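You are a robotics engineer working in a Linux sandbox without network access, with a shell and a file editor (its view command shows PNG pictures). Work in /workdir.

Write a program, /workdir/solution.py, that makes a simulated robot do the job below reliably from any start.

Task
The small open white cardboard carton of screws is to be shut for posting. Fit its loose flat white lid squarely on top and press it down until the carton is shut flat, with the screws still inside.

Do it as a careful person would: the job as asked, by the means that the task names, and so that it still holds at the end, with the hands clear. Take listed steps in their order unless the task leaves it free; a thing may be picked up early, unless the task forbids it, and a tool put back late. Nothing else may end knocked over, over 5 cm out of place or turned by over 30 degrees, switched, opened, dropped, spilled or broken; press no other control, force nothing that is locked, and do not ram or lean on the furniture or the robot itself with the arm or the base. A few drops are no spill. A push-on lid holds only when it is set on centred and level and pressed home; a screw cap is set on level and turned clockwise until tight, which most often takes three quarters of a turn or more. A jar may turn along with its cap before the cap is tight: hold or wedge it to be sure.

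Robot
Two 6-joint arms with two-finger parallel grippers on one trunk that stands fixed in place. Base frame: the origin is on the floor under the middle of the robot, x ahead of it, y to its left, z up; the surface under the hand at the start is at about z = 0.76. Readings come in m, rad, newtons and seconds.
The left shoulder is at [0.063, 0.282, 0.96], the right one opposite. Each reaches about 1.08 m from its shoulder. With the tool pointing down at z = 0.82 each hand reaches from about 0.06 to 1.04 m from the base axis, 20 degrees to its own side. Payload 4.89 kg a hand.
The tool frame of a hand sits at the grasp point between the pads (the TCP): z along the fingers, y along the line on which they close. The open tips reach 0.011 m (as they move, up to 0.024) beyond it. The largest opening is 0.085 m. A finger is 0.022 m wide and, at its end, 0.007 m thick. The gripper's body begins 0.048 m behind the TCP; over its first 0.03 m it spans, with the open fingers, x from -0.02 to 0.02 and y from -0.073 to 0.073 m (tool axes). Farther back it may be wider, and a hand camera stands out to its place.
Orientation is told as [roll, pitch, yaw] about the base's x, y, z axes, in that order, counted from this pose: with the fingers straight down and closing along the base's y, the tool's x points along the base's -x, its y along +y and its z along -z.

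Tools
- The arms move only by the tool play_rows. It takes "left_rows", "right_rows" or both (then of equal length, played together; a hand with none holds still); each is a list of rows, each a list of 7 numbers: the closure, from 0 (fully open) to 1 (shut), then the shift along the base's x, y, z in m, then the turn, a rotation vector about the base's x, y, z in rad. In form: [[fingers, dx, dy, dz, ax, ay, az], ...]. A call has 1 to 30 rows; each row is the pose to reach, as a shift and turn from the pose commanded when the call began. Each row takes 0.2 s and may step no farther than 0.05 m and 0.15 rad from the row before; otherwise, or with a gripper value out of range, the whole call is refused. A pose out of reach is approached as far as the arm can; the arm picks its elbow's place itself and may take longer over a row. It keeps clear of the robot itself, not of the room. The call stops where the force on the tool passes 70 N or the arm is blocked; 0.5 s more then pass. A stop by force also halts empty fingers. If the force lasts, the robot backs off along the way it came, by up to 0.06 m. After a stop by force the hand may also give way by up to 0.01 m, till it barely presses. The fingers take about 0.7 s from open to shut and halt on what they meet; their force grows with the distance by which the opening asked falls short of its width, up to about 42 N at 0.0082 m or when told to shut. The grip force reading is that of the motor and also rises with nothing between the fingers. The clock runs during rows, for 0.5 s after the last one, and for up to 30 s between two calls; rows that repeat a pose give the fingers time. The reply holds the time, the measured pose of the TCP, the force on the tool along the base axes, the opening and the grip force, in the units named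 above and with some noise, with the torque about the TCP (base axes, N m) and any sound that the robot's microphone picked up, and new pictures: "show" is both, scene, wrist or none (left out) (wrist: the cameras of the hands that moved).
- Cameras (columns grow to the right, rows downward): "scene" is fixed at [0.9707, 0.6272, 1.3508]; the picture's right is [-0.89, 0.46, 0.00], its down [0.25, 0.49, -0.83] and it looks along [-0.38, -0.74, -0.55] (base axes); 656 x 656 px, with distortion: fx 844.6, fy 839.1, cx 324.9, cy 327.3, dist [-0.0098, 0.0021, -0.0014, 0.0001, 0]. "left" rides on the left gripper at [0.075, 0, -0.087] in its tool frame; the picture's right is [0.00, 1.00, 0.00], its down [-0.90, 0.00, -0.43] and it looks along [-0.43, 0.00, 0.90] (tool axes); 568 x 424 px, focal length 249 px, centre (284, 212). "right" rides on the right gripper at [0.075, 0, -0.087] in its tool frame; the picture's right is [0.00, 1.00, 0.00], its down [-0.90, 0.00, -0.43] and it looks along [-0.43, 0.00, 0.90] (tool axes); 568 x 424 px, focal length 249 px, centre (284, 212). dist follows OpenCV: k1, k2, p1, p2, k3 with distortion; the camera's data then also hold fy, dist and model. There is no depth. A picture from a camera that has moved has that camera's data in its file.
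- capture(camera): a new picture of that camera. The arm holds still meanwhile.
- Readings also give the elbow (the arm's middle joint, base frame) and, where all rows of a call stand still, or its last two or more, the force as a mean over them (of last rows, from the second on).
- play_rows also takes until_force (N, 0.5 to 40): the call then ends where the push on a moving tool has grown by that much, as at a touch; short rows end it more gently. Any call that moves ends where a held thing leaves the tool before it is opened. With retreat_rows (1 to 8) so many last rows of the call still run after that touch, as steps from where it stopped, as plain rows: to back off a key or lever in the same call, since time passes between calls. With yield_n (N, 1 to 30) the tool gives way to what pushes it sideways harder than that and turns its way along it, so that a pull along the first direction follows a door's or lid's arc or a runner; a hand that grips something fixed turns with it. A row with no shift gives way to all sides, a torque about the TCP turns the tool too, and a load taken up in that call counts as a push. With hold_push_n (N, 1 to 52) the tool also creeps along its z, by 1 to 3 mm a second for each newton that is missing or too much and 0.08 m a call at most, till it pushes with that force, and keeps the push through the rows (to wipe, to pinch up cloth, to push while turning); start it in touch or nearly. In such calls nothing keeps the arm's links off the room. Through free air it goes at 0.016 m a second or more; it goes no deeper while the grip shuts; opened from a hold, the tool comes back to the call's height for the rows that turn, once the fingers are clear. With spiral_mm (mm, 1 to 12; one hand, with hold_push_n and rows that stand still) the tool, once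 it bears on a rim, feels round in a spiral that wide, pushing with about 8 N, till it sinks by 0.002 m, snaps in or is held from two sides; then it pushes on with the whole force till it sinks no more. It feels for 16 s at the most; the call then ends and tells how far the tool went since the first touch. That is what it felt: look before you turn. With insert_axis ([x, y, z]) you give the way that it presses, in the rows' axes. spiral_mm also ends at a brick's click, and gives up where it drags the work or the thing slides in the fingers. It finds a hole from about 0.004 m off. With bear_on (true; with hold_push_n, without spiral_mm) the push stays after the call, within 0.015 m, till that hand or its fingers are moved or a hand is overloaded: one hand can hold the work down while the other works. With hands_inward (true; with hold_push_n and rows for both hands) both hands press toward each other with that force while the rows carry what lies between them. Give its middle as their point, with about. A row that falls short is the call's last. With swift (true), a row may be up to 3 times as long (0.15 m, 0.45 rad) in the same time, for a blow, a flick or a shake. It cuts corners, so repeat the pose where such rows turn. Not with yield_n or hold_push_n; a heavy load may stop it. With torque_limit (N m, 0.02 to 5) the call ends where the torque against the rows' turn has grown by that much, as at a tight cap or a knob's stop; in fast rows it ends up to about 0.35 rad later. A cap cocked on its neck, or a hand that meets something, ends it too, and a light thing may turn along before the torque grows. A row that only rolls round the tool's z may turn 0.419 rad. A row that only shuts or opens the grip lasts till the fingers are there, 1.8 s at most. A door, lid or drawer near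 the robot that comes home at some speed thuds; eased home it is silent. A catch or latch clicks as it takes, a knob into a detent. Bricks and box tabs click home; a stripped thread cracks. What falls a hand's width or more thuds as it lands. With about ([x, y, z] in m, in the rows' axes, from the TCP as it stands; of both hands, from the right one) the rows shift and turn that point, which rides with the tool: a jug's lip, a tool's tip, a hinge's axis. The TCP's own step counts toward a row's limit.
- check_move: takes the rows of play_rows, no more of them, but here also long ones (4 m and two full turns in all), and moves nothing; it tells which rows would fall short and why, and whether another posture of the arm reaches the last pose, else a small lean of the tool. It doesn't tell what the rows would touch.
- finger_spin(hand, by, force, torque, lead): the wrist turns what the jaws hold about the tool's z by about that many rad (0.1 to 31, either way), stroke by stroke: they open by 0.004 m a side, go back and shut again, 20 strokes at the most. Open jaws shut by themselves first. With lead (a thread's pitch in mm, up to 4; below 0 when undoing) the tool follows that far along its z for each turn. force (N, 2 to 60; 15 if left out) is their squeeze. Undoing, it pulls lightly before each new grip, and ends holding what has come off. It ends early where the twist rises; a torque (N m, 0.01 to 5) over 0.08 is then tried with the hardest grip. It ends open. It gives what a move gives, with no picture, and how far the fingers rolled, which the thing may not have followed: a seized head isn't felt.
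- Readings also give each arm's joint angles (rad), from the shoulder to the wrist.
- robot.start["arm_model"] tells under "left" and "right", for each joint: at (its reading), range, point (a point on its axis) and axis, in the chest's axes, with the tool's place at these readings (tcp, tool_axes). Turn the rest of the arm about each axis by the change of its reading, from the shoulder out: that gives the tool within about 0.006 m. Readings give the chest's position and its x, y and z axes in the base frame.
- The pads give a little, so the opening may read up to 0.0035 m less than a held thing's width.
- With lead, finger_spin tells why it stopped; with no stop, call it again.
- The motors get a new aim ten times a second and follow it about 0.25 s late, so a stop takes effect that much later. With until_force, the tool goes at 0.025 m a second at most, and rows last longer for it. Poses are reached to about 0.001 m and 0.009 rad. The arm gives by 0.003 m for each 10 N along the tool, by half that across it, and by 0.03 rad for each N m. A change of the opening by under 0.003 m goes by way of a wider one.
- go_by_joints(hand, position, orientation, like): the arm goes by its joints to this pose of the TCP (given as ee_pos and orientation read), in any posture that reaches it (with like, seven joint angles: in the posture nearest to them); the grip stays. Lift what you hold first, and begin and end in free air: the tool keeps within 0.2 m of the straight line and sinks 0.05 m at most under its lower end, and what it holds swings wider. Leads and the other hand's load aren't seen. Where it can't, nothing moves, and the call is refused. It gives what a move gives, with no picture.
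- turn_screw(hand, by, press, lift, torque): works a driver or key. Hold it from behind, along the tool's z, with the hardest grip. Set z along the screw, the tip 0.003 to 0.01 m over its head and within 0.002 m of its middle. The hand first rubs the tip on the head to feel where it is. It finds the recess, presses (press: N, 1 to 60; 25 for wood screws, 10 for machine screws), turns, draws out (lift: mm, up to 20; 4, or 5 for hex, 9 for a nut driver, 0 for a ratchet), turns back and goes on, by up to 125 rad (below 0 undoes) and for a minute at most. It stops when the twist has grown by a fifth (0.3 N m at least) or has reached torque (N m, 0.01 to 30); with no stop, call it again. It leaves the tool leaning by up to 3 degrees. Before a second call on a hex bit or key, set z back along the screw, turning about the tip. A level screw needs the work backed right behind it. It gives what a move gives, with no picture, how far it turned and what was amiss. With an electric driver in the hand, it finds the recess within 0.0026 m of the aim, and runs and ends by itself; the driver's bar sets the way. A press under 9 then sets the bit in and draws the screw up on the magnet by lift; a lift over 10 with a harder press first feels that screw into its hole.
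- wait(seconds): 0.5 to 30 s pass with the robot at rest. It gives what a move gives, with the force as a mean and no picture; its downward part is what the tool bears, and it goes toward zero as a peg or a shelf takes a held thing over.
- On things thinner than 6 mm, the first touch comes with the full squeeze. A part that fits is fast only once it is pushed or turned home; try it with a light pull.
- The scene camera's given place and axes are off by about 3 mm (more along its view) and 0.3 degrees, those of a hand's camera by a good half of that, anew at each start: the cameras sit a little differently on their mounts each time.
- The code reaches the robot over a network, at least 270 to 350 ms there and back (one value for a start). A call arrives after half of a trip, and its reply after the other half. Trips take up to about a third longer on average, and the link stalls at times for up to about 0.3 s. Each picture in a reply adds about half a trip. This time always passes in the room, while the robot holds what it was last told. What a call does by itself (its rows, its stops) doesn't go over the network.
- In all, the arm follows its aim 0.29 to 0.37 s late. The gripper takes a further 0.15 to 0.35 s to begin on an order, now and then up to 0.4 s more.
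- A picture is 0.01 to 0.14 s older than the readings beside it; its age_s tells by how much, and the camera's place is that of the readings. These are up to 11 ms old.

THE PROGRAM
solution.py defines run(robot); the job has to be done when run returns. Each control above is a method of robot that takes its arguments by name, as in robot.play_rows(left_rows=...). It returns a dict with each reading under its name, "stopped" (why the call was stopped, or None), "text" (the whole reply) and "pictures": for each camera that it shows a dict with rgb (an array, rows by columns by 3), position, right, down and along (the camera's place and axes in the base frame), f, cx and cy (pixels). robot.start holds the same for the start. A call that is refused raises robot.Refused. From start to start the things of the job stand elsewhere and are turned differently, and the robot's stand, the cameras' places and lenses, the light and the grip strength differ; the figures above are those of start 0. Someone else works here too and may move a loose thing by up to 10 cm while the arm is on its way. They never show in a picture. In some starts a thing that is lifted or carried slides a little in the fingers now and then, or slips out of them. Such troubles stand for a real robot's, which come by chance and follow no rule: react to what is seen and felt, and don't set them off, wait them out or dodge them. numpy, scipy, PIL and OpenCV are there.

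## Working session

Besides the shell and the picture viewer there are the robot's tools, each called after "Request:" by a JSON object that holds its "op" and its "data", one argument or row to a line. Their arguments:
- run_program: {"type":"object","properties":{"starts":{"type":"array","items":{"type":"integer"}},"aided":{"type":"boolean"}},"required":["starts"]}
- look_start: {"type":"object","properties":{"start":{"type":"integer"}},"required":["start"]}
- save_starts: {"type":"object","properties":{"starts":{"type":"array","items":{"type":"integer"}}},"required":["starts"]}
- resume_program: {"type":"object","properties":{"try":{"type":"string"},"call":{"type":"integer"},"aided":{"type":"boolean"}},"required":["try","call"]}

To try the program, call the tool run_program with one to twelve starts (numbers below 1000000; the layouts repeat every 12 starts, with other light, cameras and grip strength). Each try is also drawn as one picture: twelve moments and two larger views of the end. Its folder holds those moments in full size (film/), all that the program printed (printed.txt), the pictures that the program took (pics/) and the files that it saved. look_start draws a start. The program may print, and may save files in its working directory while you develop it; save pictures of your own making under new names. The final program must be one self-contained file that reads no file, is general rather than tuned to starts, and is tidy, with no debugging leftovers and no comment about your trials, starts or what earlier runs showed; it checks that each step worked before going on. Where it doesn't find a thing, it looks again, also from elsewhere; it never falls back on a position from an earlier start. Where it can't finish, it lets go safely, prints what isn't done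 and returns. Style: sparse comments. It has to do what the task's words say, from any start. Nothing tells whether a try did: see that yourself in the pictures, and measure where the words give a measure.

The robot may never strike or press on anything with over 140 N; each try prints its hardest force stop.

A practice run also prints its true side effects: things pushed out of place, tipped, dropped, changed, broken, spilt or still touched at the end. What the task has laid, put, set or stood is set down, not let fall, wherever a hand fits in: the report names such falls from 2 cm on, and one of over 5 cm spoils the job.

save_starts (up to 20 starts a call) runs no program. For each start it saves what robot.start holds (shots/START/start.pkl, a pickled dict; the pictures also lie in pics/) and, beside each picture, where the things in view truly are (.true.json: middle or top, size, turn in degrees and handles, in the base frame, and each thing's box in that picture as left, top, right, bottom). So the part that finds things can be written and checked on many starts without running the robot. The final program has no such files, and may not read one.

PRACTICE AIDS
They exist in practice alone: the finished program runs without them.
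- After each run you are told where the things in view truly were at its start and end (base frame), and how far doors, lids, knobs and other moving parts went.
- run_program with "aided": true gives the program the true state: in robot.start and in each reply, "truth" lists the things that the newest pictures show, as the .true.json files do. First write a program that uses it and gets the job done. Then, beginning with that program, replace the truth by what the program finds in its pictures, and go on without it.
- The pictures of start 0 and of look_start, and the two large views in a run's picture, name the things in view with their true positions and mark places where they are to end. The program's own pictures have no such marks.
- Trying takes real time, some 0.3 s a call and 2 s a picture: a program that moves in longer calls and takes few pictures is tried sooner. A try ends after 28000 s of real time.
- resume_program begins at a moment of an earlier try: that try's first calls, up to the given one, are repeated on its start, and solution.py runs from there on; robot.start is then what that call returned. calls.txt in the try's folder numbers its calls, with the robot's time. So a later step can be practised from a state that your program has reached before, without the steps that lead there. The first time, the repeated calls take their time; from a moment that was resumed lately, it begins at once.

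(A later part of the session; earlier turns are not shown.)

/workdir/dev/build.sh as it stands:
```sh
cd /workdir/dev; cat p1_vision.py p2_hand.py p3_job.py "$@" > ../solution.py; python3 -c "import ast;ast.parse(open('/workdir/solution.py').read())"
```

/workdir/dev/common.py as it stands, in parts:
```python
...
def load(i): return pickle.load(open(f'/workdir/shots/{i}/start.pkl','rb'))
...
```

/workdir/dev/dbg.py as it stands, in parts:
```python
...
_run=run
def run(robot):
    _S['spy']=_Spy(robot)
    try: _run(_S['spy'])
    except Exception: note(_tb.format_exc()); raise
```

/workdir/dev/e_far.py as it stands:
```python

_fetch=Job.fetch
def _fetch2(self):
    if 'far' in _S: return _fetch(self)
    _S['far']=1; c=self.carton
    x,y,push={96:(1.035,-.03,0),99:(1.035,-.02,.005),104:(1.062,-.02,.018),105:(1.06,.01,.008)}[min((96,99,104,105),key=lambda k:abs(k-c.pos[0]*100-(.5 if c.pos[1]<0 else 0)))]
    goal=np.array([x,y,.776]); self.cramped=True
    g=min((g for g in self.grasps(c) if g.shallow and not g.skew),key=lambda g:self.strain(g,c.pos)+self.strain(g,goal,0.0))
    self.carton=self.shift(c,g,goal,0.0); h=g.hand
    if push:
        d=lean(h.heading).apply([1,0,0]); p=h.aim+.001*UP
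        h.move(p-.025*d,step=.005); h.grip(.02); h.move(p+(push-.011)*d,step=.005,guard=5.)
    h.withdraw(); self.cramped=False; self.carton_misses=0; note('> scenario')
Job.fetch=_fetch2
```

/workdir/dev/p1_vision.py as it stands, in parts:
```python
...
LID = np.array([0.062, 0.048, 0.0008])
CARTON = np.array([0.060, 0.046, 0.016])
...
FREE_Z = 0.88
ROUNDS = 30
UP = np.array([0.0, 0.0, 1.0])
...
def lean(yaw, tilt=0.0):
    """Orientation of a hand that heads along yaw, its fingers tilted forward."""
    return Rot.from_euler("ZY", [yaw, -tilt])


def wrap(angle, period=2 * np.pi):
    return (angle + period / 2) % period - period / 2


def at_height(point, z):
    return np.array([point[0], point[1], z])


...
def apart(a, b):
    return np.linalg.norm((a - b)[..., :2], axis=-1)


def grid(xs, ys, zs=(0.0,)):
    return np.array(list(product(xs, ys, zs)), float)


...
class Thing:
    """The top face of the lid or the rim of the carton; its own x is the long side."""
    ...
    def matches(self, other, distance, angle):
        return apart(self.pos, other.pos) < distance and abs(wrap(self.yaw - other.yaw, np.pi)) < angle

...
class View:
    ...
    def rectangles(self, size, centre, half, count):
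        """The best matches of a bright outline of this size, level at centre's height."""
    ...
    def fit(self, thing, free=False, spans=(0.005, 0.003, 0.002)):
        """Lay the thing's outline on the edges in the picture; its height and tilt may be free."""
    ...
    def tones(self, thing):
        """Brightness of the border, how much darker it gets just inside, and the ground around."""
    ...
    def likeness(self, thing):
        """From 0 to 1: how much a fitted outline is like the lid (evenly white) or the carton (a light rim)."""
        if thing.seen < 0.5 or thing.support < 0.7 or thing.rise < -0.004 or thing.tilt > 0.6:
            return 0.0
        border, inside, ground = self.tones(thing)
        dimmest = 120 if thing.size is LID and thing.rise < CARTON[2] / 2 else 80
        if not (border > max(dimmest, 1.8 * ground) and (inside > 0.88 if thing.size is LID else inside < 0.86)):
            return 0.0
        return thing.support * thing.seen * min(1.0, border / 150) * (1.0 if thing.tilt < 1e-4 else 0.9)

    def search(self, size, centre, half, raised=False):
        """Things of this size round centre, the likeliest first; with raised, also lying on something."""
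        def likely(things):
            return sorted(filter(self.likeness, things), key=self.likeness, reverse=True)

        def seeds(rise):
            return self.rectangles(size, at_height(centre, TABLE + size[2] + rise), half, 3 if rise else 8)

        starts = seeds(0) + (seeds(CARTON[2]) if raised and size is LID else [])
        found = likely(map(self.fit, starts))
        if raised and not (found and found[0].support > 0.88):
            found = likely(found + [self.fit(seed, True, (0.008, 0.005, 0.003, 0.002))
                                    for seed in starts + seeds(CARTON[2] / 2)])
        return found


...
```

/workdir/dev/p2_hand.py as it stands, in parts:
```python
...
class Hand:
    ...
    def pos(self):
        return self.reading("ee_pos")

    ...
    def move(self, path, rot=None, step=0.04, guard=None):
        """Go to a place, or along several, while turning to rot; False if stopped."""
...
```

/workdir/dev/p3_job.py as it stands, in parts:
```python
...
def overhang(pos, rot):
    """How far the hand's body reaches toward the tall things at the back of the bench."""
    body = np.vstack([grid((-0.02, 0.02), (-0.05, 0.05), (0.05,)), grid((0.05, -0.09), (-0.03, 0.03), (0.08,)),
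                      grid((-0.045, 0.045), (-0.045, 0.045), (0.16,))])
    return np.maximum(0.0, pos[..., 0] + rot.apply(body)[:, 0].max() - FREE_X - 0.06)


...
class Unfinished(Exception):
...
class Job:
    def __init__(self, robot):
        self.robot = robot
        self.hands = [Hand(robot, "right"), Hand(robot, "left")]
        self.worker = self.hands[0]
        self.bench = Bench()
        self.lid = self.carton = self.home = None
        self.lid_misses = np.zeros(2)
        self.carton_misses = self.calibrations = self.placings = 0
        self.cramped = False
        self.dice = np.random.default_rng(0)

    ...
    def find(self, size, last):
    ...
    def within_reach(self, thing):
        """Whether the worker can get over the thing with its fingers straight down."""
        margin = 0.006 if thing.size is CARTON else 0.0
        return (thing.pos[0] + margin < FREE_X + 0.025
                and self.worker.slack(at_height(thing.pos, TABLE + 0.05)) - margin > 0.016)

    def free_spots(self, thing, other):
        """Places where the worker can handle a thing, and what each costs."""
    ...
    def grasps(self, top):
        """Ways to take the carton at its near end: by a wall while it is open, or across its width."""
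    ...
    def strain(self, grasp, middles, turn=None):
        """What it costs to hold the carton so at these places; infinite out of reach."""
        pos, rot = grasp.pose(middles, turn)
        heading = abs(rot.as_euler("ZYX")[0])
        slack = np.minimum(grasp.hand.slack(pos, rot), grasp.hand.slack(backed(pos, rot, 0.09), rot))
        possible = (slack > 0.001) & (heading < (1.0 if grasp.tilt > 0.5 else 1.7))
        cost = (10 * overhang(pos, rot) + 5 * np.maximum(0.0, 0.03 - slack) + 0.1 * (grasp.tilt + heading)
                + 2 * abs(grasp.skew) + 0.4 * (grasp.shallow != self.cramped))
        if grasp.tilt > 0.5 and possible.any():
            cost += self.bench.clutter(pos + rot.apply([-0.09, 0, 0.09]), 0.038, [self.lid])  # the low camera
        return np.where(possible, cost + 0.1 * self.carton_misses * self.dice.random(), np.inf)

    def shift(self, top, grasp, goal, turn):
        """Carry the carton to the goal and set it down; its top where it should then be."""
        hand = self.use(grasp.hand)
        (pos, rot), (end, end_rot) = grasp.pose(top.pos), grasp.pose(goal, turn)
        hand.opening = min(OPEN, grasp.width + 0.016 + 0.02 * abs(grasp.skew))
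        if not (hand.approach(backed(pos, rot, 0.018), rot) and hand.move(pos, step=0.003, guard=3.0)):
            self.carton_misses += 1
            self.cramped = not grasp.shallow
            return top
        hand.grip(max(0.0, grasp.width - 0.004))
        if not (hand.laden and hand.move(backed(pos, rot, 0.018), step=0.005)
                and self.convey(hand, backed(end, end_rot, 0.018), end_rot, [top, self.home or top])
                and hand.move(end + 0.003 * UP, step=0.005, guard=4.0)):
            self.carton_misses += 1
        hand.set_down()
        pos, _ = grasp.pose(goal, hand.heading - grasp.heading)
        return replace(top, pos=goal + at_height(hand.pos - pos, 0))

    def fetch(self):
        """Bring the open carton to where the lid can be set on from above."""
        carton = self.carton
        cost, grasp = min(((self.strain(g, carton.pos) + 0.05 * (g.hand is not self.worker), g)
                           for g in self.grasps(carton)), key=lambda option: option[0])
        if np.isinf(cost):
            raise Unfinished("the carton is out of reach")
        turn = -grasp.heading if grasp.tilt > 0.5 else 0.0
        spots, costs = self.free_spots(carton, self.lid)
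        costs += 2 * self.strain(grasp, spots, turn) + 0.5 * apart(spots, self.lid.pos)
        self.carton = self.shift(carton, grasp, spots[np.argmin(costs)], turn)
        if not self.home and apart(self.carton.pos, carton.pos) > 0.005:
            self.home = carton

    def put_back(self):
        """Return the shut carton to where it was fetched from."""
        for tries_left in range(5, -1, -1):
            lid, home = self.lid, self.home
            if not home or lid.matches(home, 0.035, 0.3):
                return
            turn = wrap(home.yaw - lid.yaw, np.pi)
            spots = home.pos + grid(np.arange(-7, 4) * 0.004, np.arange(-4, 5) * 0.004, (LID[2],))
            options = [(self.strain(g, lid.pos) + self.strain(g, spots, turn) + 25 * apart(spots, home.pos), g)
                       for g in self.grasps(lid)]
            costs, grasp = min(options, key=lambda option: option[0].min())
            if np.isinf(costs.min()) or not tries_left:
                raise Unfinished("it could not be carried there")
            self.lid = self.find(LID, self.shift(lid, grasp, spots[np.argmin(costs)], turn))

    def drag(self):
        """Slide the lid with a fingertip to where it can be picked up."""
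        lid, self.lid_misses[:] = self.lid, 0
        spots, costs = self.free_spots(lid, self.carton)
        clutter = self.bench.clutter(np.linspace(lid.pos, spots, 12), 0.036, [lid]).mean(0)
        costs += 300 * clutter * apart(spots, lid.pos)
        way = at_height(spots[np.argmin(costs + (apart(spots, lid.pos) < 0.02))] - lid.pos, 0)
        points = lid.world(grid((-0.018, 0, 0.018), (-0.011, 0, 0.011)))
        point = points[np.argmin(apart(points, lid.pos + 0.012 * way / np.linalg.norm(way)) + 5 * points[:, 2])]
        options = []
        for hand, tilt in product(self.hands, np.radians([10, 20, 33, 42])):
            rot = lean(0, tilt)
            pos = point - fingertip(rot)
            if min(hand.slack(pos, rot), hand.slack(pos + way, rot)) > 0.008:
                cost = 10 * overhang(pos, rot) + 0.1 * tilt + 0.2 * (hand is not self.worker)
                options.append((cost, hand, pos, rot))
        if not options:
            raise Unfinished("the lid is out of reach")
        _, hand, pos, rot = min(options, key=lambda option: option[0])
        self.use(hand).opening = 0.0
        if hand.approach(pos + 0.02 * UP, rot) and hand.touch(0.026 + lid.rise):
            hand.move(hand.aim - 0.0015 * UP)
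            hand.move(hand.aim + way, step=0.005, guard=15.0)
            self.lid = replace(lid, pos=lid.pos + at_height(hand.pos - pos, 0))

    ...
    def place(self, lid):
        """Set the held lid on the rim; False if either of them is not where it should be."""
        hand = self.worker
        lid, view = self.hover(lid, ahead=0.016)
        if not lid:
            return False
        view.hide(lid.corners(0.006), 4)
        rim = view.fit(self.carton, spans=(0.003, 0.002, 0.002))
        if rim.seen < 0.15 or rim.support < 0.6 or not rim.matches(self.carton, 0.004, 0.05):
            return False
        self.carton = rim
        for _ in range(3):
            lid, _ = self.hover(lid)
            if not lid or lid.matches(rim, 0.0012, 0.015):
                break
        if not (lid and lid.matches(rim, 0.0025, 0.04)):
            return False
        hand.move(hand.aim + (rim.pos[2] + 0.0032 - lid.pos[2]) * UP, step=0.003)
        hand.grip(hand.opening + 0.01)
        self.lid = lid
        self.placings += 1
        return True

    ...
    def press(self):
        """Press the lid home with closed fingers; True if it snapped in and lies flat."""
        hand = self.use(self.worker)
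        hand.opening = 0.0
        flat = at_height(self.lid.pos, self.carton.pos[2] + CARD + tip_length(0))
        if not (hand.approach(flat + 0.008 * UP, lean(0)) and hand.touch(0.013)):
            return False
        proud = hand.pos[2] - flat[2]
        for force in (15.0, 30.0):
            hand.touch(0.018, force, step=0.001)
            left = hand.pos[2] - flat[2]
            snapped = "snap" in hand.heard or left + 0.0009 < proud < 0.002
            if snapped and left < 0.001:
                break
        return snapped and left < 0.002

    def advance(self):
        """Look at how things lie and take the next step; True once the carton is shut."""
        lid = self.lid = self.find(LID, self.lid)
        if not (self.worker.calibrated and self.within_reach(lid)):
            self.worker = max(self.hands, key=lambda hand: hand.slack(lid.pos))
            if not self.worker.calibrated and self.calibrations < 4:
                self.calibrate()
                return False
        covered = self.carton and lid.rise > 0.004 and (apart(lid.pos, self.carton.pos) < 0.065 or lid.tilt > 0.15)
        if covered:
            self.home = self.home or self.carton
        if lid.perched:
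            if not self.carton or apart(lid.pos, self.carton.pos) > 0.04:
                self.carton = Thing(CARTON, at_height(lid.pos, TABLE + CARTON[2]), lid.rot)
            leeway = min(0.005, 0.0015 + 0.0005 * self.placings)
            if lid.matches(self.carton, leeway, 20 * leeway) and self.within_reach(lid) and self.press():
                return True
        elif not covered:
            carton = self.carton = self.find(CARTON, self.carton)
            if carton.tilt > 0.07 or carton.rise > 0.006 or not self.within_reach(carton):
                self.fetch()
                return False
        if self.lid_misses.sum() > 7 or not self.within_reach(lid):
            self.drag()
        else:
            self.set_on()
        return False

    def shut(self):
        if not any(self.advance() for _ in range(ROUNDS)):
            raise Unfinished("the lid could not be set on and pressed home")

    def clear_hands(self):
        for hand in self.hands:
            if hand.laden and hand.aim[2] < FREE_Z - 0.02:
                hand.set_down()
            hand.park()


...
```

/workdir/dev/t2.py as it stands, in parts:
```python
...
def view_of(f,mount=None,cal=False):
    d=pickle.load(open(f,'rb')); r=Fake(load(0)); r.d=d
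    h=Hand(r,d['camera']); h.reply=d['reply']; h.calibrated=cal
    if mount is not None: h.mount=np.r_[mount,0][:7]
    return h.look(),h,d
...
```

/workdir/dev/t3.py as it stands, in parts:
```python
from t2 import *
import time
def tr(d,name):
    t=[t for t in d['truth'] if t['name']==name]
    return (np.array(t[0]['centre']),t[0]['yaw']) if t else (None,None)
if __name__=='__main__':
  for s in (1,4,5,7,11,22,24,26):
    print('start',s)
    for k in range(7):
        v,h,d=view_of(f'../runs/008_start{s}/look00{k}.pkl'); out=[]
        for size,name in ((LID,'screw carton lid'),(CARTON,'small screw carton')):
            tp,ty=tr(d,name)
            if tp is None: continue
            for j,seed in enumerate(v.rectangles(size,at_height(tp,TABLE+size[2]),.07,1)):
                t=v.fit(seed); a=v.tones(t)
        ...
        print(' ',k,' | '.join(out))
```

View /tmp/a.png

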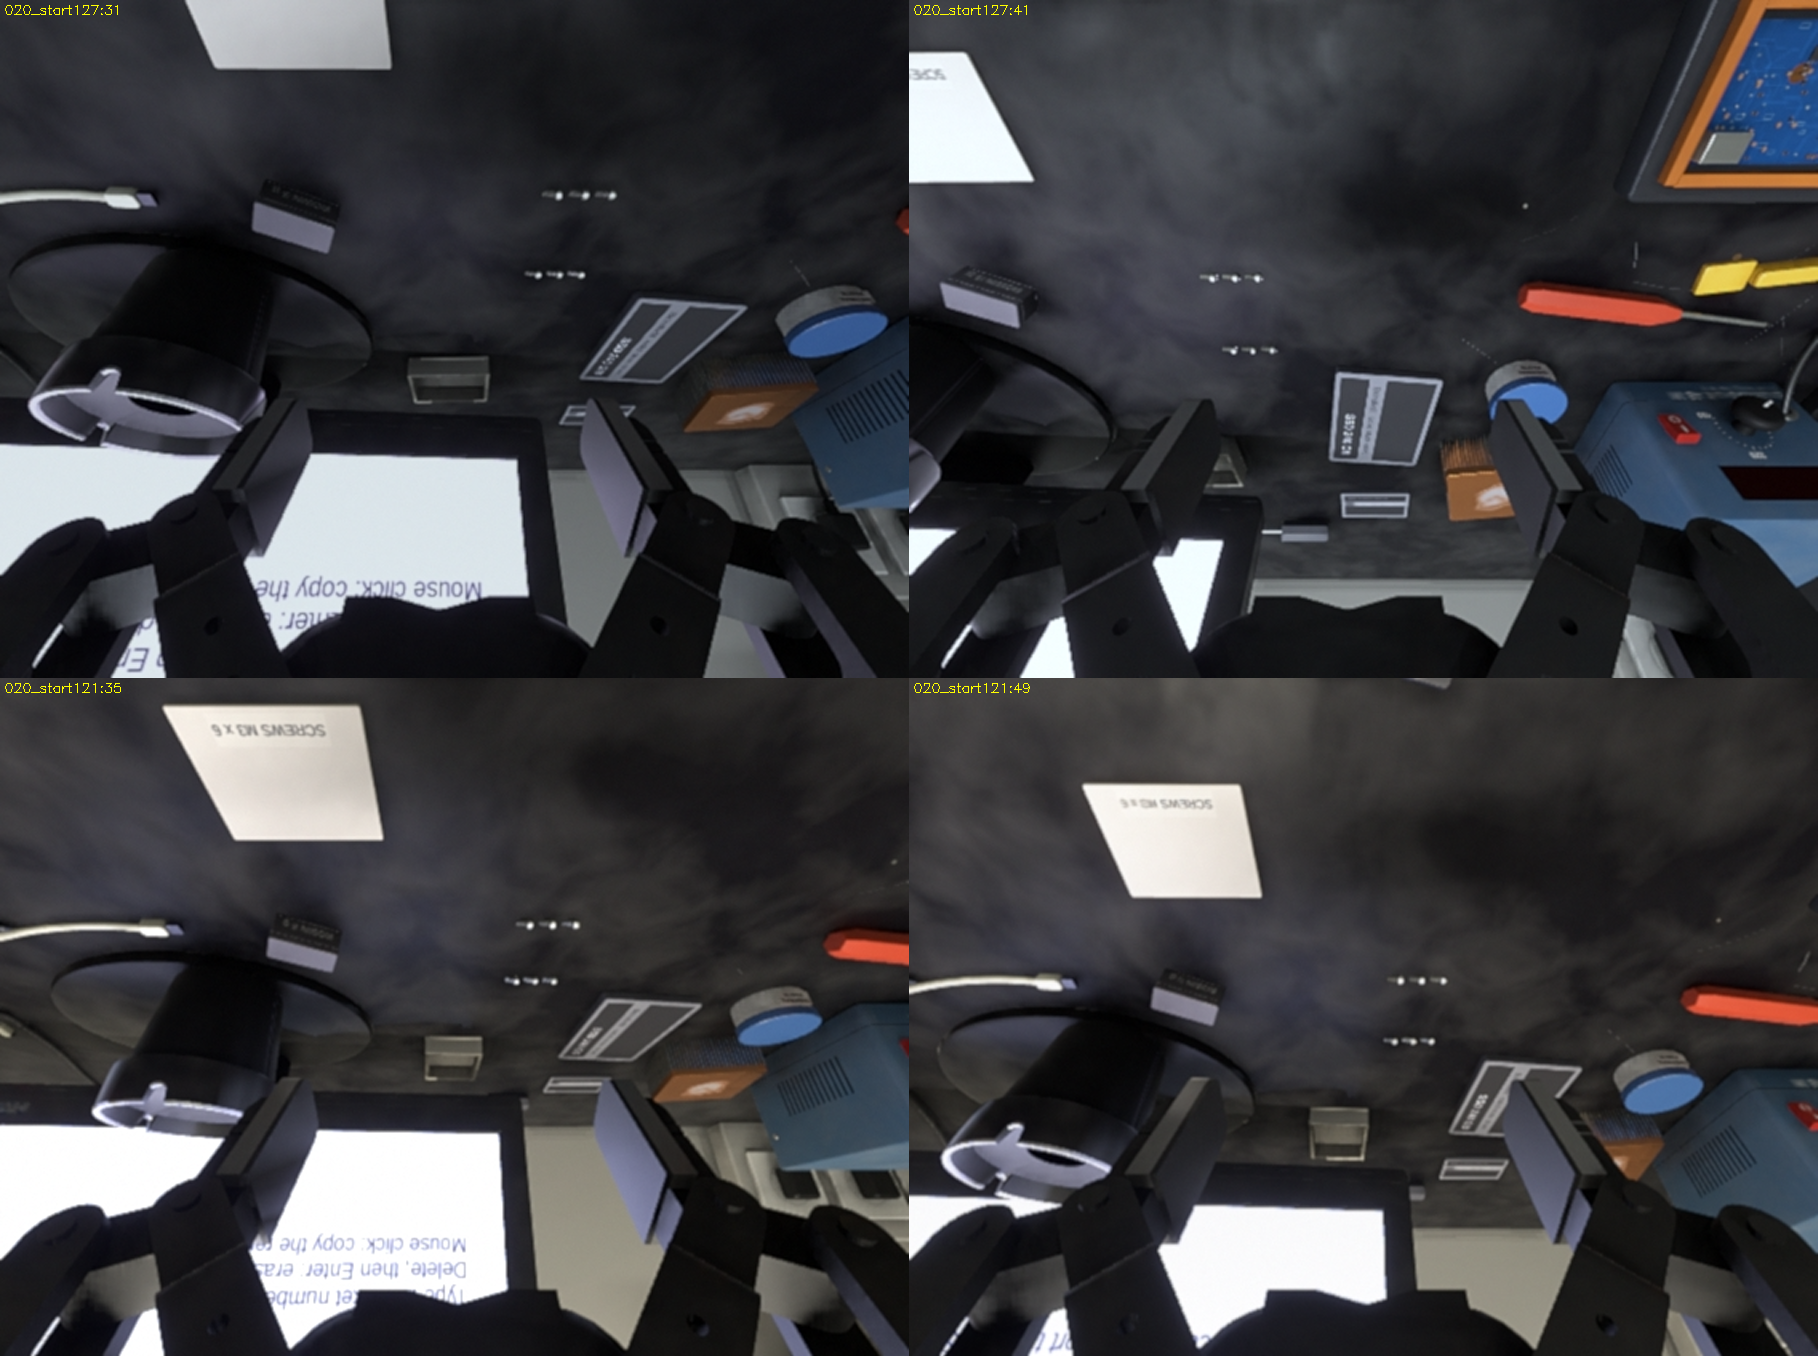

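```bash
cd /workdir/dev; cat t18.py; cat > t24.py <<'EOF'
import pickle,glob,sys
exec(open('p1_vision.py').read()); exec(open('p2_hand.py').read())
src=open('t18.py').read()
EOF

```

```text
# true and false search hits over stored looks
from t3 import *
from multiprocessing import Pool
def one(f):
    d=pickle.load(open(f,'rb'))
    if d['camera']!='right' or not d.get('truth') or d.get('mount') is None or '121/look0' in f and d['call']>58: return []
    v,h,d=view_of(f,d['mount'],True)
    if h.pos[2]<.87: return []
    out=[]
    for size,name in ((LID,'screw carton lid'),(CARTON,'small screw carton')):
        tp,ty=tr(d,name); lp,_=tr(d,'screw carton lid'); k='L' if size is LID else 'C'
        c=h.pos+h.rot.apply([0,0,-1])*(h.pos[2]-.76)/h.rot.apply([0,0,1])[2]*2.3
        hit=False
        if k=='C' and tp is not None and lp is not None and apart(tp,lp)<.06: continue
        for j,t in enumerate(v.search(size,c,.15,True)):
            ok=tp is not None and apart(t.pos,tp)<.02
            if ok and hit or t.seen<.9: continue
            hit|=ok
            out.append((k,ok,f[8:-4],t.support,apart(t.pos,v.eye),apart(t.pos,tp)*1000 if ok else 0,j,t.pos.round(3),round(np.degrees(t.tilt))))
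        if not hit and tp is not None and np.abs(tp-c)[:2].max()<.1: out.append((k,True,f[8:-4],0,apart(tp,v.eye),0,9,tp,0))
    return out
if __name__=='__main__':
    fs=sorted(glob.glob('../runs/01[27]_*/look*.pkl')+glob.glob('../runs/01[89]_*/look*.pkl')+glob.glob('../runs/02*/look*.pkl'))+sorted(glob.glob('../runs/01[46]_*/look*.pkl'))[::5]
    cv2.setNumThreads(1)
    with Pool(2) as p: R=sum(p.map(one,fs),[])
    for k in 'LC':
        for lo,hi in((0,.15),(.15,.25),(.25,.31),(.31,1)):
            r=[x for x in R if x[0]==k and x[1] and lo<=x[4]<hi]
            if r: print(k,lo,len(r),'supp',np.percentile([x[3] for x in r],[0,10,50]).round(2),'err',np.percentile([x[5] for x in r],[50,90,100]).round(1),'notfirst',sum(x[6]>0 for x in r))
        print(' worst',[(x[2],round(float(x[3]),2)) for x in sorted((x for x in R if x[0]==k and x[1]),key=lambda x:x[3])[:5]])
        r=sorted((x for x in R if x[0]==k and not x[1]),key=lambda x:-x[3])
        print(' false',len(r),sum(x[3]>.8 for x in r),[f'{x[2]} {x[3]:.2f} {x[7]} t{x[8]}' for x in r[:5]])
```

```bash
cd /workdir/dev; cat > t24.py <<'EOF'
from t3 import *
for run in ('020_start127','020_start121','020_start130','012_start1'):
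  for f in sorted(glob.glob(f'../runs/{run}/look*.pkl')):
    d=pickle.load(open(f,'rb'))
    if d['camera']!='right' or d.get('mount') is None: continue
    tp,ty=tr(d,'small screw carton')
    if tp is None or tp[0]<1.0: continue
    v,h,d=view_of(f,d['mount'],True)
    if h.pos[2]<.87 or h.pos[0]<.78: continue
    seeds=v.rectangles(CARTON,at_height(tp,.776),.15,8)
    k=[j for j,s in enumerate(seeds) if apart(s.pos,tp)<.012]
    t0=v.fit(Thing(CARTON,at_height(tp,.776),lean(np.radians(ty))))
    if t0.seen<.9: continue
    t=v.fit(seeds[k[0]]) if k else t0
    print(run[4:],d['call'],'seed',k,[round(seeds[j].support,2) for j in k],'s %.2f/%.2f'%(t.support,t0.support),np.round((t.pos-tp)[:2]*1000,1),np.round(v.tones(t),2))
EOF
python3 t24.py
```

```text
start127 31 seed [1] [0.69] s 0.92/0.92 [-1.6 -0.3] [70.03  0.42 29.94]
start127 39 seed [0, 4] [0.8, 0.62] s 0.91/0.91 [ 0.8 -0.4] [65.83  0.49 23.47]
start127 51 seed [] [] s 0.25/0.25 [-0.4  0.4] [92.41  0.95 47.65]
start121 15 seed [0] [0.88] s 0.98/0.98 [-1.9 -0.5] [151.08   0.61  35.26]
start121 17 seed [0] [0.91] s 1.00/1.00 [-2.  -0.5] [159.7    0.54  34.26]
start121 35 seed [7] [0.53] s 0.92/0.94 [-3.4  0.5] [73.44  0.65 42.91]
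start121 49 seed [2] [0.67] s 0.83/0.83 [-2.2  0.6] [82.83  0.59 39.21]
start121 51 seed [1] [0.59] s 0.75/0.75 [-4.5  0.6] [87.89  0.55 38.85]
start121 57 seed [1] [0.59] s 0.75/0.75 [-4.5  0.7] [85.13  0.55 39.56]
start130 25 seed [0] [0.95] s 1.00/1.00 [-2.6  0.9] [169.57   0.48  30.36]
start130 27 seed [0] [0.88] s 1.00/1.00 [-2.8  0.7] [138.98   0.47  33.62]
start130 29 seed [0] [0.87] s 1.00/1.00 [-2.8  0.3] [140.83   0.48  30.75]
start130 49 seed [4] [0.73] s 0.98/0.98 [-3.8  1.2] [104.82   0.37  39.38]
start130 51 seed [5] [0.64] s 1.00/1.00 [-3.4  0.9] [103.19   0.47  42.26]
start130 62 seed [6] [0.67] s 0.95/0.95 [-3.   1.6] [109.65   0.38  38.97]
start130 64 seed [3] [0.67] s 0.94/0.94 [-2.7  1.4] [114.08   0.45  42.2 ]
start130 79 seed [0] [0.95] s 1.00/1.00 [-2.2  0.5] [179.41   0.48  32.06]
start130 81 seed [0, 4] [0.96, 0.6] s 0.98/0.98 [-2.1  0.2] [163.05   0.44  31.33]
start130 200 seed [0] [0.82] s 0.97/0.97 [2.7 1.2] [122.33   0.91  42.73]
start130 202 seed [0] [0.81] s 1.00/1.00 [3.2 1.9] [109.17   0.9   39.37]
start1 15 seed [0] [0.99] s 1.00/1.00 [-1.  -0.6] [151.06   0.48  26.7 ]
start1 17 seed [0] [0.97] s 1.00/1.00 [-1.8 -0.4] [141.21   0.5   25.67]
start1 19 seed [0] [0.99] s 1.00/1.00 [-1.9 -0.7] [134.1    0.42  24.59]
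start1 23 seed [0] [0.96] s 1.00/1.00 [-1.3 -0.7] [128.97   0.51  24.39]
start1 25 seed [0] [0.98] s 1.00/1.00 [-1.9 -0.7] [141.42   0.44  27.72]
start1 38 seed [1] [0.81] s 0.91/0.91 [-0.5 -0. ] [89.09  0.51 34.33]
start1 46 seed [1] [0.92] s 0.91/0.91 [-0.1 -0.1] [84.77  0.69 20.18]
start1 54 seed [1] [0.73] s 0.92/0.92 [-0.8 -0.5] [92.49  0.64 32.39]
start1 56 seed [1] [0.7] s 0.91/0.88 [-0.4 -0.4] [76.31  0.62 34.57]
```

```bash
cd /workdir/dev; time python3 t18.py; python3 - <<'EOF'
s=open('p1_vision.py').read()
old=s[s.index("        dimmest = 120"):s.index("    def search")]
new='''        least = max(120, 1.8 * ground) if thing.size is LID and thing.rise < CARTON[2] / 2 else max(50, 1.5 * ground)
        if not (border > least and (inside > 0.88 if thing.size is LID else inside < 0.86)):
            return 0.0
        return thing.support * thing.seen * (1.0 if thing.tilt < 1e-4 and border > 130 else 0.9)

'''
open('p1_vision.py','w').write(s.replace(old,new))
EOF
time python3 t18.py
```

```text
L 0 179 supp [0.   0.97 1.  ] err [0.5 1.1 3.1] notfirst 4
L 0.15 36 supp [0.94 1.   1.  ] err [0.7 1.4 1.8] notfirst 0
L 0.25 2 supp [1. 1. 1.] err [1.2 1.2 1.2] notfirst 0
L 0.31 2 supp [1. 1. 1.] err [1.6 1.8 1.8] notfirst 0
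 worst [('012_start1/look070', 0.0), ('014_start2/look299', 0.0), ('014_start3/look201', 0.0), ('016_start2/look076', 0.0), ('016_start2/look172', 0.88)]
 false 55 22 ['020_start130/look015 1.00 [1.16  0.111 0.762] t17', '012_start1/look062 0.91 [1.162 0.109 0.762] t16', '020_start130/look079 0.91 [1.157 0.111 0.764] t18', '020_start130/look023 0.89 [1.157 0.111 0.764] t18', '020_start130/look079 0.89 [1.154 0.111 0.765] t18']
C 0 91 supp [0.   0.95 1.  ] err [ 0.8  1.4 12.7] notfirst 1
C 0.15 51 supp [0.75 0.93 1.  ] err [ 1.4  8.1 19.5] notfirst 1
C 0.25 24 supp [0. 0. 1.] err [2.  2.8 3. ] notfirst 6
C 0.31 12 supp [0.   0.08 0.91] err [ 2.7  9.2 10.6] notfirst 6
 worst [('012_start1/look056', 0.0), ('017_start131/look015', 0.0), ('017_start131/look017', 0.0), ('017_start131/look019', 0.0), ('020_start121/look035', 0.0)]
 false 223 11 ['012_start11/look019 1.00 [1.086 0.104 0.776] t0', '017_start127/look015 1.00 [1.086 0.105 0.776] t0', '020_start11/look044 0.84 [ 0.926 -0.044  0.793] t3', '020_start121/look035 0.83 [0.967 0.09  0.791] t2', '020_start121/look051 0.83 [1.008 0.088 0.788] t2']
L 0 179 supp [0.   0.97 1.  ] err [0.5 1.1 3.1] notfirst 4
L 0.15 36 supp [0.94 1.   1.  ] err [0.7 1.4 1.8] notfirst 0
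L 0.25 2 supp [1. 1. 1.] err [1.2 1.2 1.2] notfirst 0
L 0.31 2 supp [1. 1. 1.] err [1.6 1.8 1.8] notfirst 0
 worst [('012_start1/look070', 0.0), ('014_start2/look299', 0.0), ('014_start3/look201', 0.0), ('016_start2/look076', 0.0), ('016_start2/look172', 0.88)]
 false 84 28 ['020_start130/look015 1.00 [1.16  0.111 0.762] t17', '012_start1/look062 0.91 [1.162 0.109 0.762] t16', '020_start130/look079 0.91 [1.157 0.111 0.764] t18', '020_start130/look023 0.89 [1.157 0.111 0.764] t18', '020_start130/look079 0.89 [1.154 0.111 0.765] t18']
C 0 91 supp [0.   0.95 1.  ] err [ 0.8  1.4 12.7] notfirst 1
C 0.15 51 supp [0.75 0.93 1.  ] err [ 1.4  8.1 19.5] notfirst 0
C 0.25 25 supp [0. 0. 1.] err [2.  2.9 9. ] notfirst 4
C 0.31 11 supp [0.84 0.91 0.92] err [ 3.4  9.8 10.6] notfirst 0
 worst [('017_start131/look015', 0.0), ('017_start131/look017', 0.0), ('017_start131/look019', 0.0), ('020_start127/look045', 0.0), ('014_start3/look371', 0.0)]
 false 217 9 ['012_start11/look019 1.00 [1.086 0.104 0.776] t0', '017_start127/look015 1.00 [1.086 0.105 0.776] t0', '020_start11/look044 0.84 [ 0.926 -0.044  0.793] t3', '020_start121/look051 0.83 [1.008 0.088 0.788] t2', '017_start131/look021 0.83 [0.956 0.119 0.776] t0']
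real	0m52.039s
user	1m38.585s
sys	0m3.916s

real	0m52.065s
user	1m38.908s
sys	0m3.612s
```

```bash
cd /workdir/dev; for d in ../runs/017_* ../runs/012_start11 ../runs/020_start130 ../runs/020_start11; do echo -n "$(basename $d): "; sed -n '/^> press/,/^< press/p' $d/out.txt | grep "STOP\|^< " | sed 's/  */ /g; s/\[ /[/g' | awk '{ if ($1=="<") printf "%s | ",$3; else printf "%s F%s %s ", $6, $17, (/HEARD/?"SNAP":"")}'; echo; done
```

```text
017_start120: 0.8033] F0.8)  0.802 F0.6 SNAP True | 
017_start121: 0.8034] F1.1)  0.802 F0.0 SNAP True | 
017_start122: 0.8032] F0.3)  0.802 F-0.1 SNAP True | 
017_start123: 0.8032] F1.3)  0.802 F-0.9 SNAP True | 
017_start124: 0.8033] F1.3)  0.8019] F2.7) SNAP True | 
017_start125: 0.8033] F1.3)  0.8022] F2.6) SNAP True | 
017_start126: 0.8034] F0.8)  0.802 F-0.5 SNAP True | 
017_start127: 0.8034] F0.6)  0.802 F0.1 SNAP True | 
017_start128: 0.8034] F1.8)  0.8023] F1.9) SNAP True | 
017_start129: 0.8035] F0.4)  0.8019] F1.9) SNAP True | 
017_start130: 0.8032] F1.2)  0.8019] F3.3) SNAP True | 
017_start131: 0.8034] F0.6)  0.802 F0.3 SNAP True | 
012_start11: 0.8032] F0.4  0.8021] F-0.9 SNAP True | 
020_start130: 0.8055] F2.7)  0.802 F0.6 SNAP True | 
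020_start11: 0.8019] F1.2)  0.8018] F2.7)  0.8016] F6.3)  False | 0.8019] F1.7)  0.8017] F1.8)  0.8015] F4.6)  False | 0.8021] F1.2)  0.8019] F3.3)  True | 
```

```bash
cd /workdir/dev; cat fin.py; python3 fin.py 017; python3 fin.py 020; ls ../runs/017_start120 | grep -v look; grep -h -B3 "^> press" ../runs/017_*/out.txt | grep "look" | sed 's/  */ /g'
```

```text
# fin.py RUN : last truth of lid vs carton, co-worker jumps
import sys,glob,pickle,numpy as np
for d in sorted(glob.glob(f'/workdir/runs/{sys.argv[1]}_*')):
    last={}; first={}
    for f in sorted(glob.glob(d+'/look*.pkl')):
        for t in pickle.load(open(f,'rb'))['truth'] or []:
            if t['name'] in('small screw carton','screw carton lid'):
                last[t['name']]=t; first.setdefault(t['name'],t)
    c,l=last['small screw carton'],last['screw carton lid']
    print(d[14:],'lid-carton mm',np.round((np.array(l['centre'])-c['centre'])*1000),'dyaw',(l['yaw']-c['yaw']+90)%180-90,'first lid',first['screw carton lid']['centre'][:2],'first carton',first['small screw carton']['centre'][:2])
017_start120 lid-carton mm [ 0. -2. 10.] dyaw 0.0 first lid [0.84, -0.13] first carton [0.877, 0.076]
017_start121 lid-carton mm [0. 0. 9.] dyaw 0.0 first lid [0.84, -0.08] first carton [1.038, 0.028]
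017_start122 lid-carton mm [ 0.  0. 10.] dyaw 0.0 first lid [0.79, -0.08] first carton [0.7, 0.095]
017_start123 lid-carton mm [ 0.  0. 10.] dyaw 0.0 first lid [0.79, -0.08] first carton [0.782, 0.068]
017_start124 lid-carton mm [ 1.  1. 10.] dyaw 0.0 first lid [0.79, -0.08] first carton [0.671, 0.091]
017_start125 lid-carton mm [0. 0. 9.] dyaw -1.0 first lid [0.84, -0.03] first carton [0.924, 0.168]
017_start126 lid-carton mm [0. 0. 9.] dyaw 0.0 first lid [0.84, -0.08] first carton [0.871, 0.114]
017_start127 lid-carton mm [0. 0. 9.] dyaw 0.0 first lid [0.79, -0.08] first carton [0.956, 0.036]
017_start128 lid-carton mm [ 0.  0. 10.] dyaw 0.0 first lid [0.84, -0.08] first carton [0.868, 0.042]
017_start129 lid-carton mm [0. 0. 9.] dyaw 0.0 first lid [0.84, -0.08] first carton [0.85, 0.062]
017_start130 lid-carton mm [0. 0. 9.] dyaw 0.0 first lid [0.84, -0.08] first carton [1.046, -0.029]
017_start131 lid-carton mm [0. 0. 9.] dyaw 0.0 first lid [0.79, -0.08] first carton [0.989, 0.028]
020_start11 lid-carton mm [153. -58.  -7.] dyaw 27.0 first lid [0.79, -0.08] first carton [0.989, 0.028]
020_start121 lid-carton mm [-242.  -58.   -7.] dyaw -87.0 first lid [0.84, -0.08] first carton [1.038, 0.028]
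020_start127 lid-carton mm [-242.  -50.   -7.] dyaw -2.0 first lid [0.79, -0.08] first carton [0.956, 0.036]
020_start130 lid-carton mm [0. 0. 9.] dyaw 0.0 first lid [0.84, -0.08] first carton [1.046, -0.029]
calls.txt
film
film.png
out.txt
pics
printed.txt
solution.py
 94 look right C[0.838, 0.008, 0.768]y-88.0 L[0.838, 0.006, 0.778]y-88.0
 69 look left C[0.808, 0.081, 0.768]y0.0 L[0.808, 0.081, 0.778]y0.0
 104 look right C[0.7, 0.092, 0.768]y-10.0 L[0.7, 0.092, 0.778]y-10.0
 35 look right C[0.782, 0.068, 0.768]y-172.0 L[0.782, 0.068, 0.778]y-172.0
 89 look right C[0.671, 0.09, 0.768]y22.0 L[0.672, 0.091, 0.778]y-158.0
 135 look right C[0.752, 0.13, 0.768]y106.0 L[0.752, 0.13, 0.778]y-74.0
 52 look right C[0.801, 0.08, 0.768]y97.0 L[0.801, 0.08, 0.778]y-83.0
 53 look right C[0.801, 0.069, 0.768]y-90.0 L[0.801, 0.069, 0.778]y-90.0
 50 look right C[0.828, 0.006, 0.768]y-139.0 L[0.828, 0.006, 0.778]y-139.0
 99 look left C[0.8, 0.081, 0.768]y-102.0 L[0.8, 0.081, 0.778]y-102.0
 82 look right C[0.801, 0.081, 0.768]y180.0 L[0.801, 0.081, 0.778]y0.0
 74 look right C[0.8, 0.021, 0.768]y90.0 L[0.8, 0.021, 0.778]y-90.0
```

```bash
cd /workdir/dev; cp p3_job.py p3_020.py; python3 - <<'EOF'
s=open('p3_job.py').read()
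def rep(a,b):
    global s
    assert s.count(a)==1,(a,s.count(a))
    s=s.replace(a,b)
rep('''        self.cramped = False
''','''        self.blocked = np.zeros(3)  # where the hand could not get at the carton
        self.closed = False
''')
rep('''        cost = (10 * overhang(pos, rot) + 5 * np.maximum(0.0, 0.03 - slack) + 0.1 * (grasp.tilt + heading)
                + 2 * abs(grasp.skew) + 0.4 * (grasp.shallow != self.cramped))
''','''        cramped = apart(middles, self.blocked + [0.01, 0, 0]) < 0.029
        cost = (10 * overhang(pos, rot) + 5 * np.maximum(0.0, 0.03 - slack) + 0.1 * (grasp.tilt + heading)
                + 2 * abs(grasp.skew) + 1.5 * (grasp.shallow != cramped))
''')
rep('''            self.cramped = not grasp.shallow
''','''            self.blocked = top.pos
''')
rep('''        if np.isinf(cost):
            raise Unfinished("the carton is out of reach")
        turn = -grasp.heading if grasp.tilt > 0.5 else 0.0
        spots, costs = self.free_spots(carton, self.lid)
        costs += 2 * self.strain(grasp, spots, turn) + 0.5 * apart(spots, self.lid.pos)
        self.carton = self.shift(carton, grasp, spots[np.argmin(costs)], turn)
''','''        if np.isinf(cost) or self.carton_misses > 10:
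            raise Unfinished("the carton is out of reach")
        if grasp.shallow:  # too weak for carrying, good for drawing it out
            self.carton = self.shift(carton, grasp, carton.pos - [0.025, 0, 0], 0.0)
        else:
            turn = -grasp.heading if grasp.tilt > 0.5 else 0.0
            spots, costs = self.free_spots(carton, self.lid)
            costs += 2 * self.strain(grasp, spots, turn) + 0.5 * apart(spots, self.lid.pos)
            self.carton = self.shift(carton, grasp, spots[np.argmin(costs)], turn)
''')
old=s[s.index("    def put_back"):s.index("    def drag")]
rep(old,'''    def put_back(self):
        """Return the shut carton to where it was fetched from."""
        lid, home = self.lid, self.home
        turn = wrap(home.yaw - lid.yaw, np.pi)
        spots = home.pos + grid(np.arange(-7, 4) * 0.004, np.arange(-4, 5) * 0.004, (LID[2],))
        options = [(self.strain(g, lid.pos) + self.strain(g, spots, turn) + 25 * apart(spots, home.pos), g)
                   for g in self.grasps(lid)]
        costs, grasp = min(options, key=lambda option: option[0].min())
        if np.isinf(costs.min()) or self.carton_misses > 14:
            raise Unfinished("it could not be carried there")
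        self.lid = self.shift(lid, grasp, spots[np.argmin(costs)], turn)

''')
rep("rim.support < 0.6 or","rim.support < 0.84 or")
rep('''        hand.move(hand.aim + (rim.pos[2] + 0.0032''','''        hand.heard = ""
        hand.move(hand.aim + (rim.pos[2] + 0.0032''')
rep("or left + 0.0009 < proud < 0.002","or max(0.0, left) + 0.0008 < proud < 0.002")
rep('''        """Look at how things lie and take the next step; True once the carton is shut."""
        lid = self.lid = self.find(LID, self.lid)
''','''        """Look at how things lie and take the next step; True once nothing is left to do."""
        lid = self.lid = self.find(LID, self.lid)
        self.closed = self.closed and lid.rise > CARTON[2] / 2
        if self.closed:
            if not self.home or lid.matches(self.home, 0.035, 0.3):
                return True
            self.put_back()
            return False
''')
rep('''            leeway = min(0.005, 0.0015 + 0.0005 * self.placings)
            if lid.matches(self.carton, leeway, 20 * leeway) and self.within_reach(lid) and self.press():
                return True
''','''            leeway = min(0.005, 0.0025 + 0.0005 * self.placings)
            self.closed = lid.matches(self.carton, leeway, 18 * leeway) and self.within_reach(lid) and self.press()
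            if self.closed:
                return False
''')
old=s[s.index("    def shut(self)"):s.index("    def clear_hands")]
rep(old,'')
old=s[s.index("def run(robot)"):]
rep(old,'''def run(robot):
    job = Job(robot)
    try:
        if not any(job.advance() for _ in range(ROUNDS)):
            raise Unfinished("too many attempts failed")
    except (Unfinished, robot.Refused) as reason:
        print(f"The carton is {'shut, but not back in its place' if job.closed else 'not shut'}: {reason}")
    job.clear_hands()
''')
open('p3_job.py','w').write(s)
s=open('p1_vision.py').read()
rep("ROUNDS = 30","ROUNDS = 40")
open('p1_vision.py','w').write(s)
s=open('e_far.py').read()
rep("; self.cramped=True\n","\n"); rep("self.cramped=False; ","")
open('e_far.py','w').write(s)
EOF
bash build.sh dbg.py e_far.py
```

```text
(no output)
```

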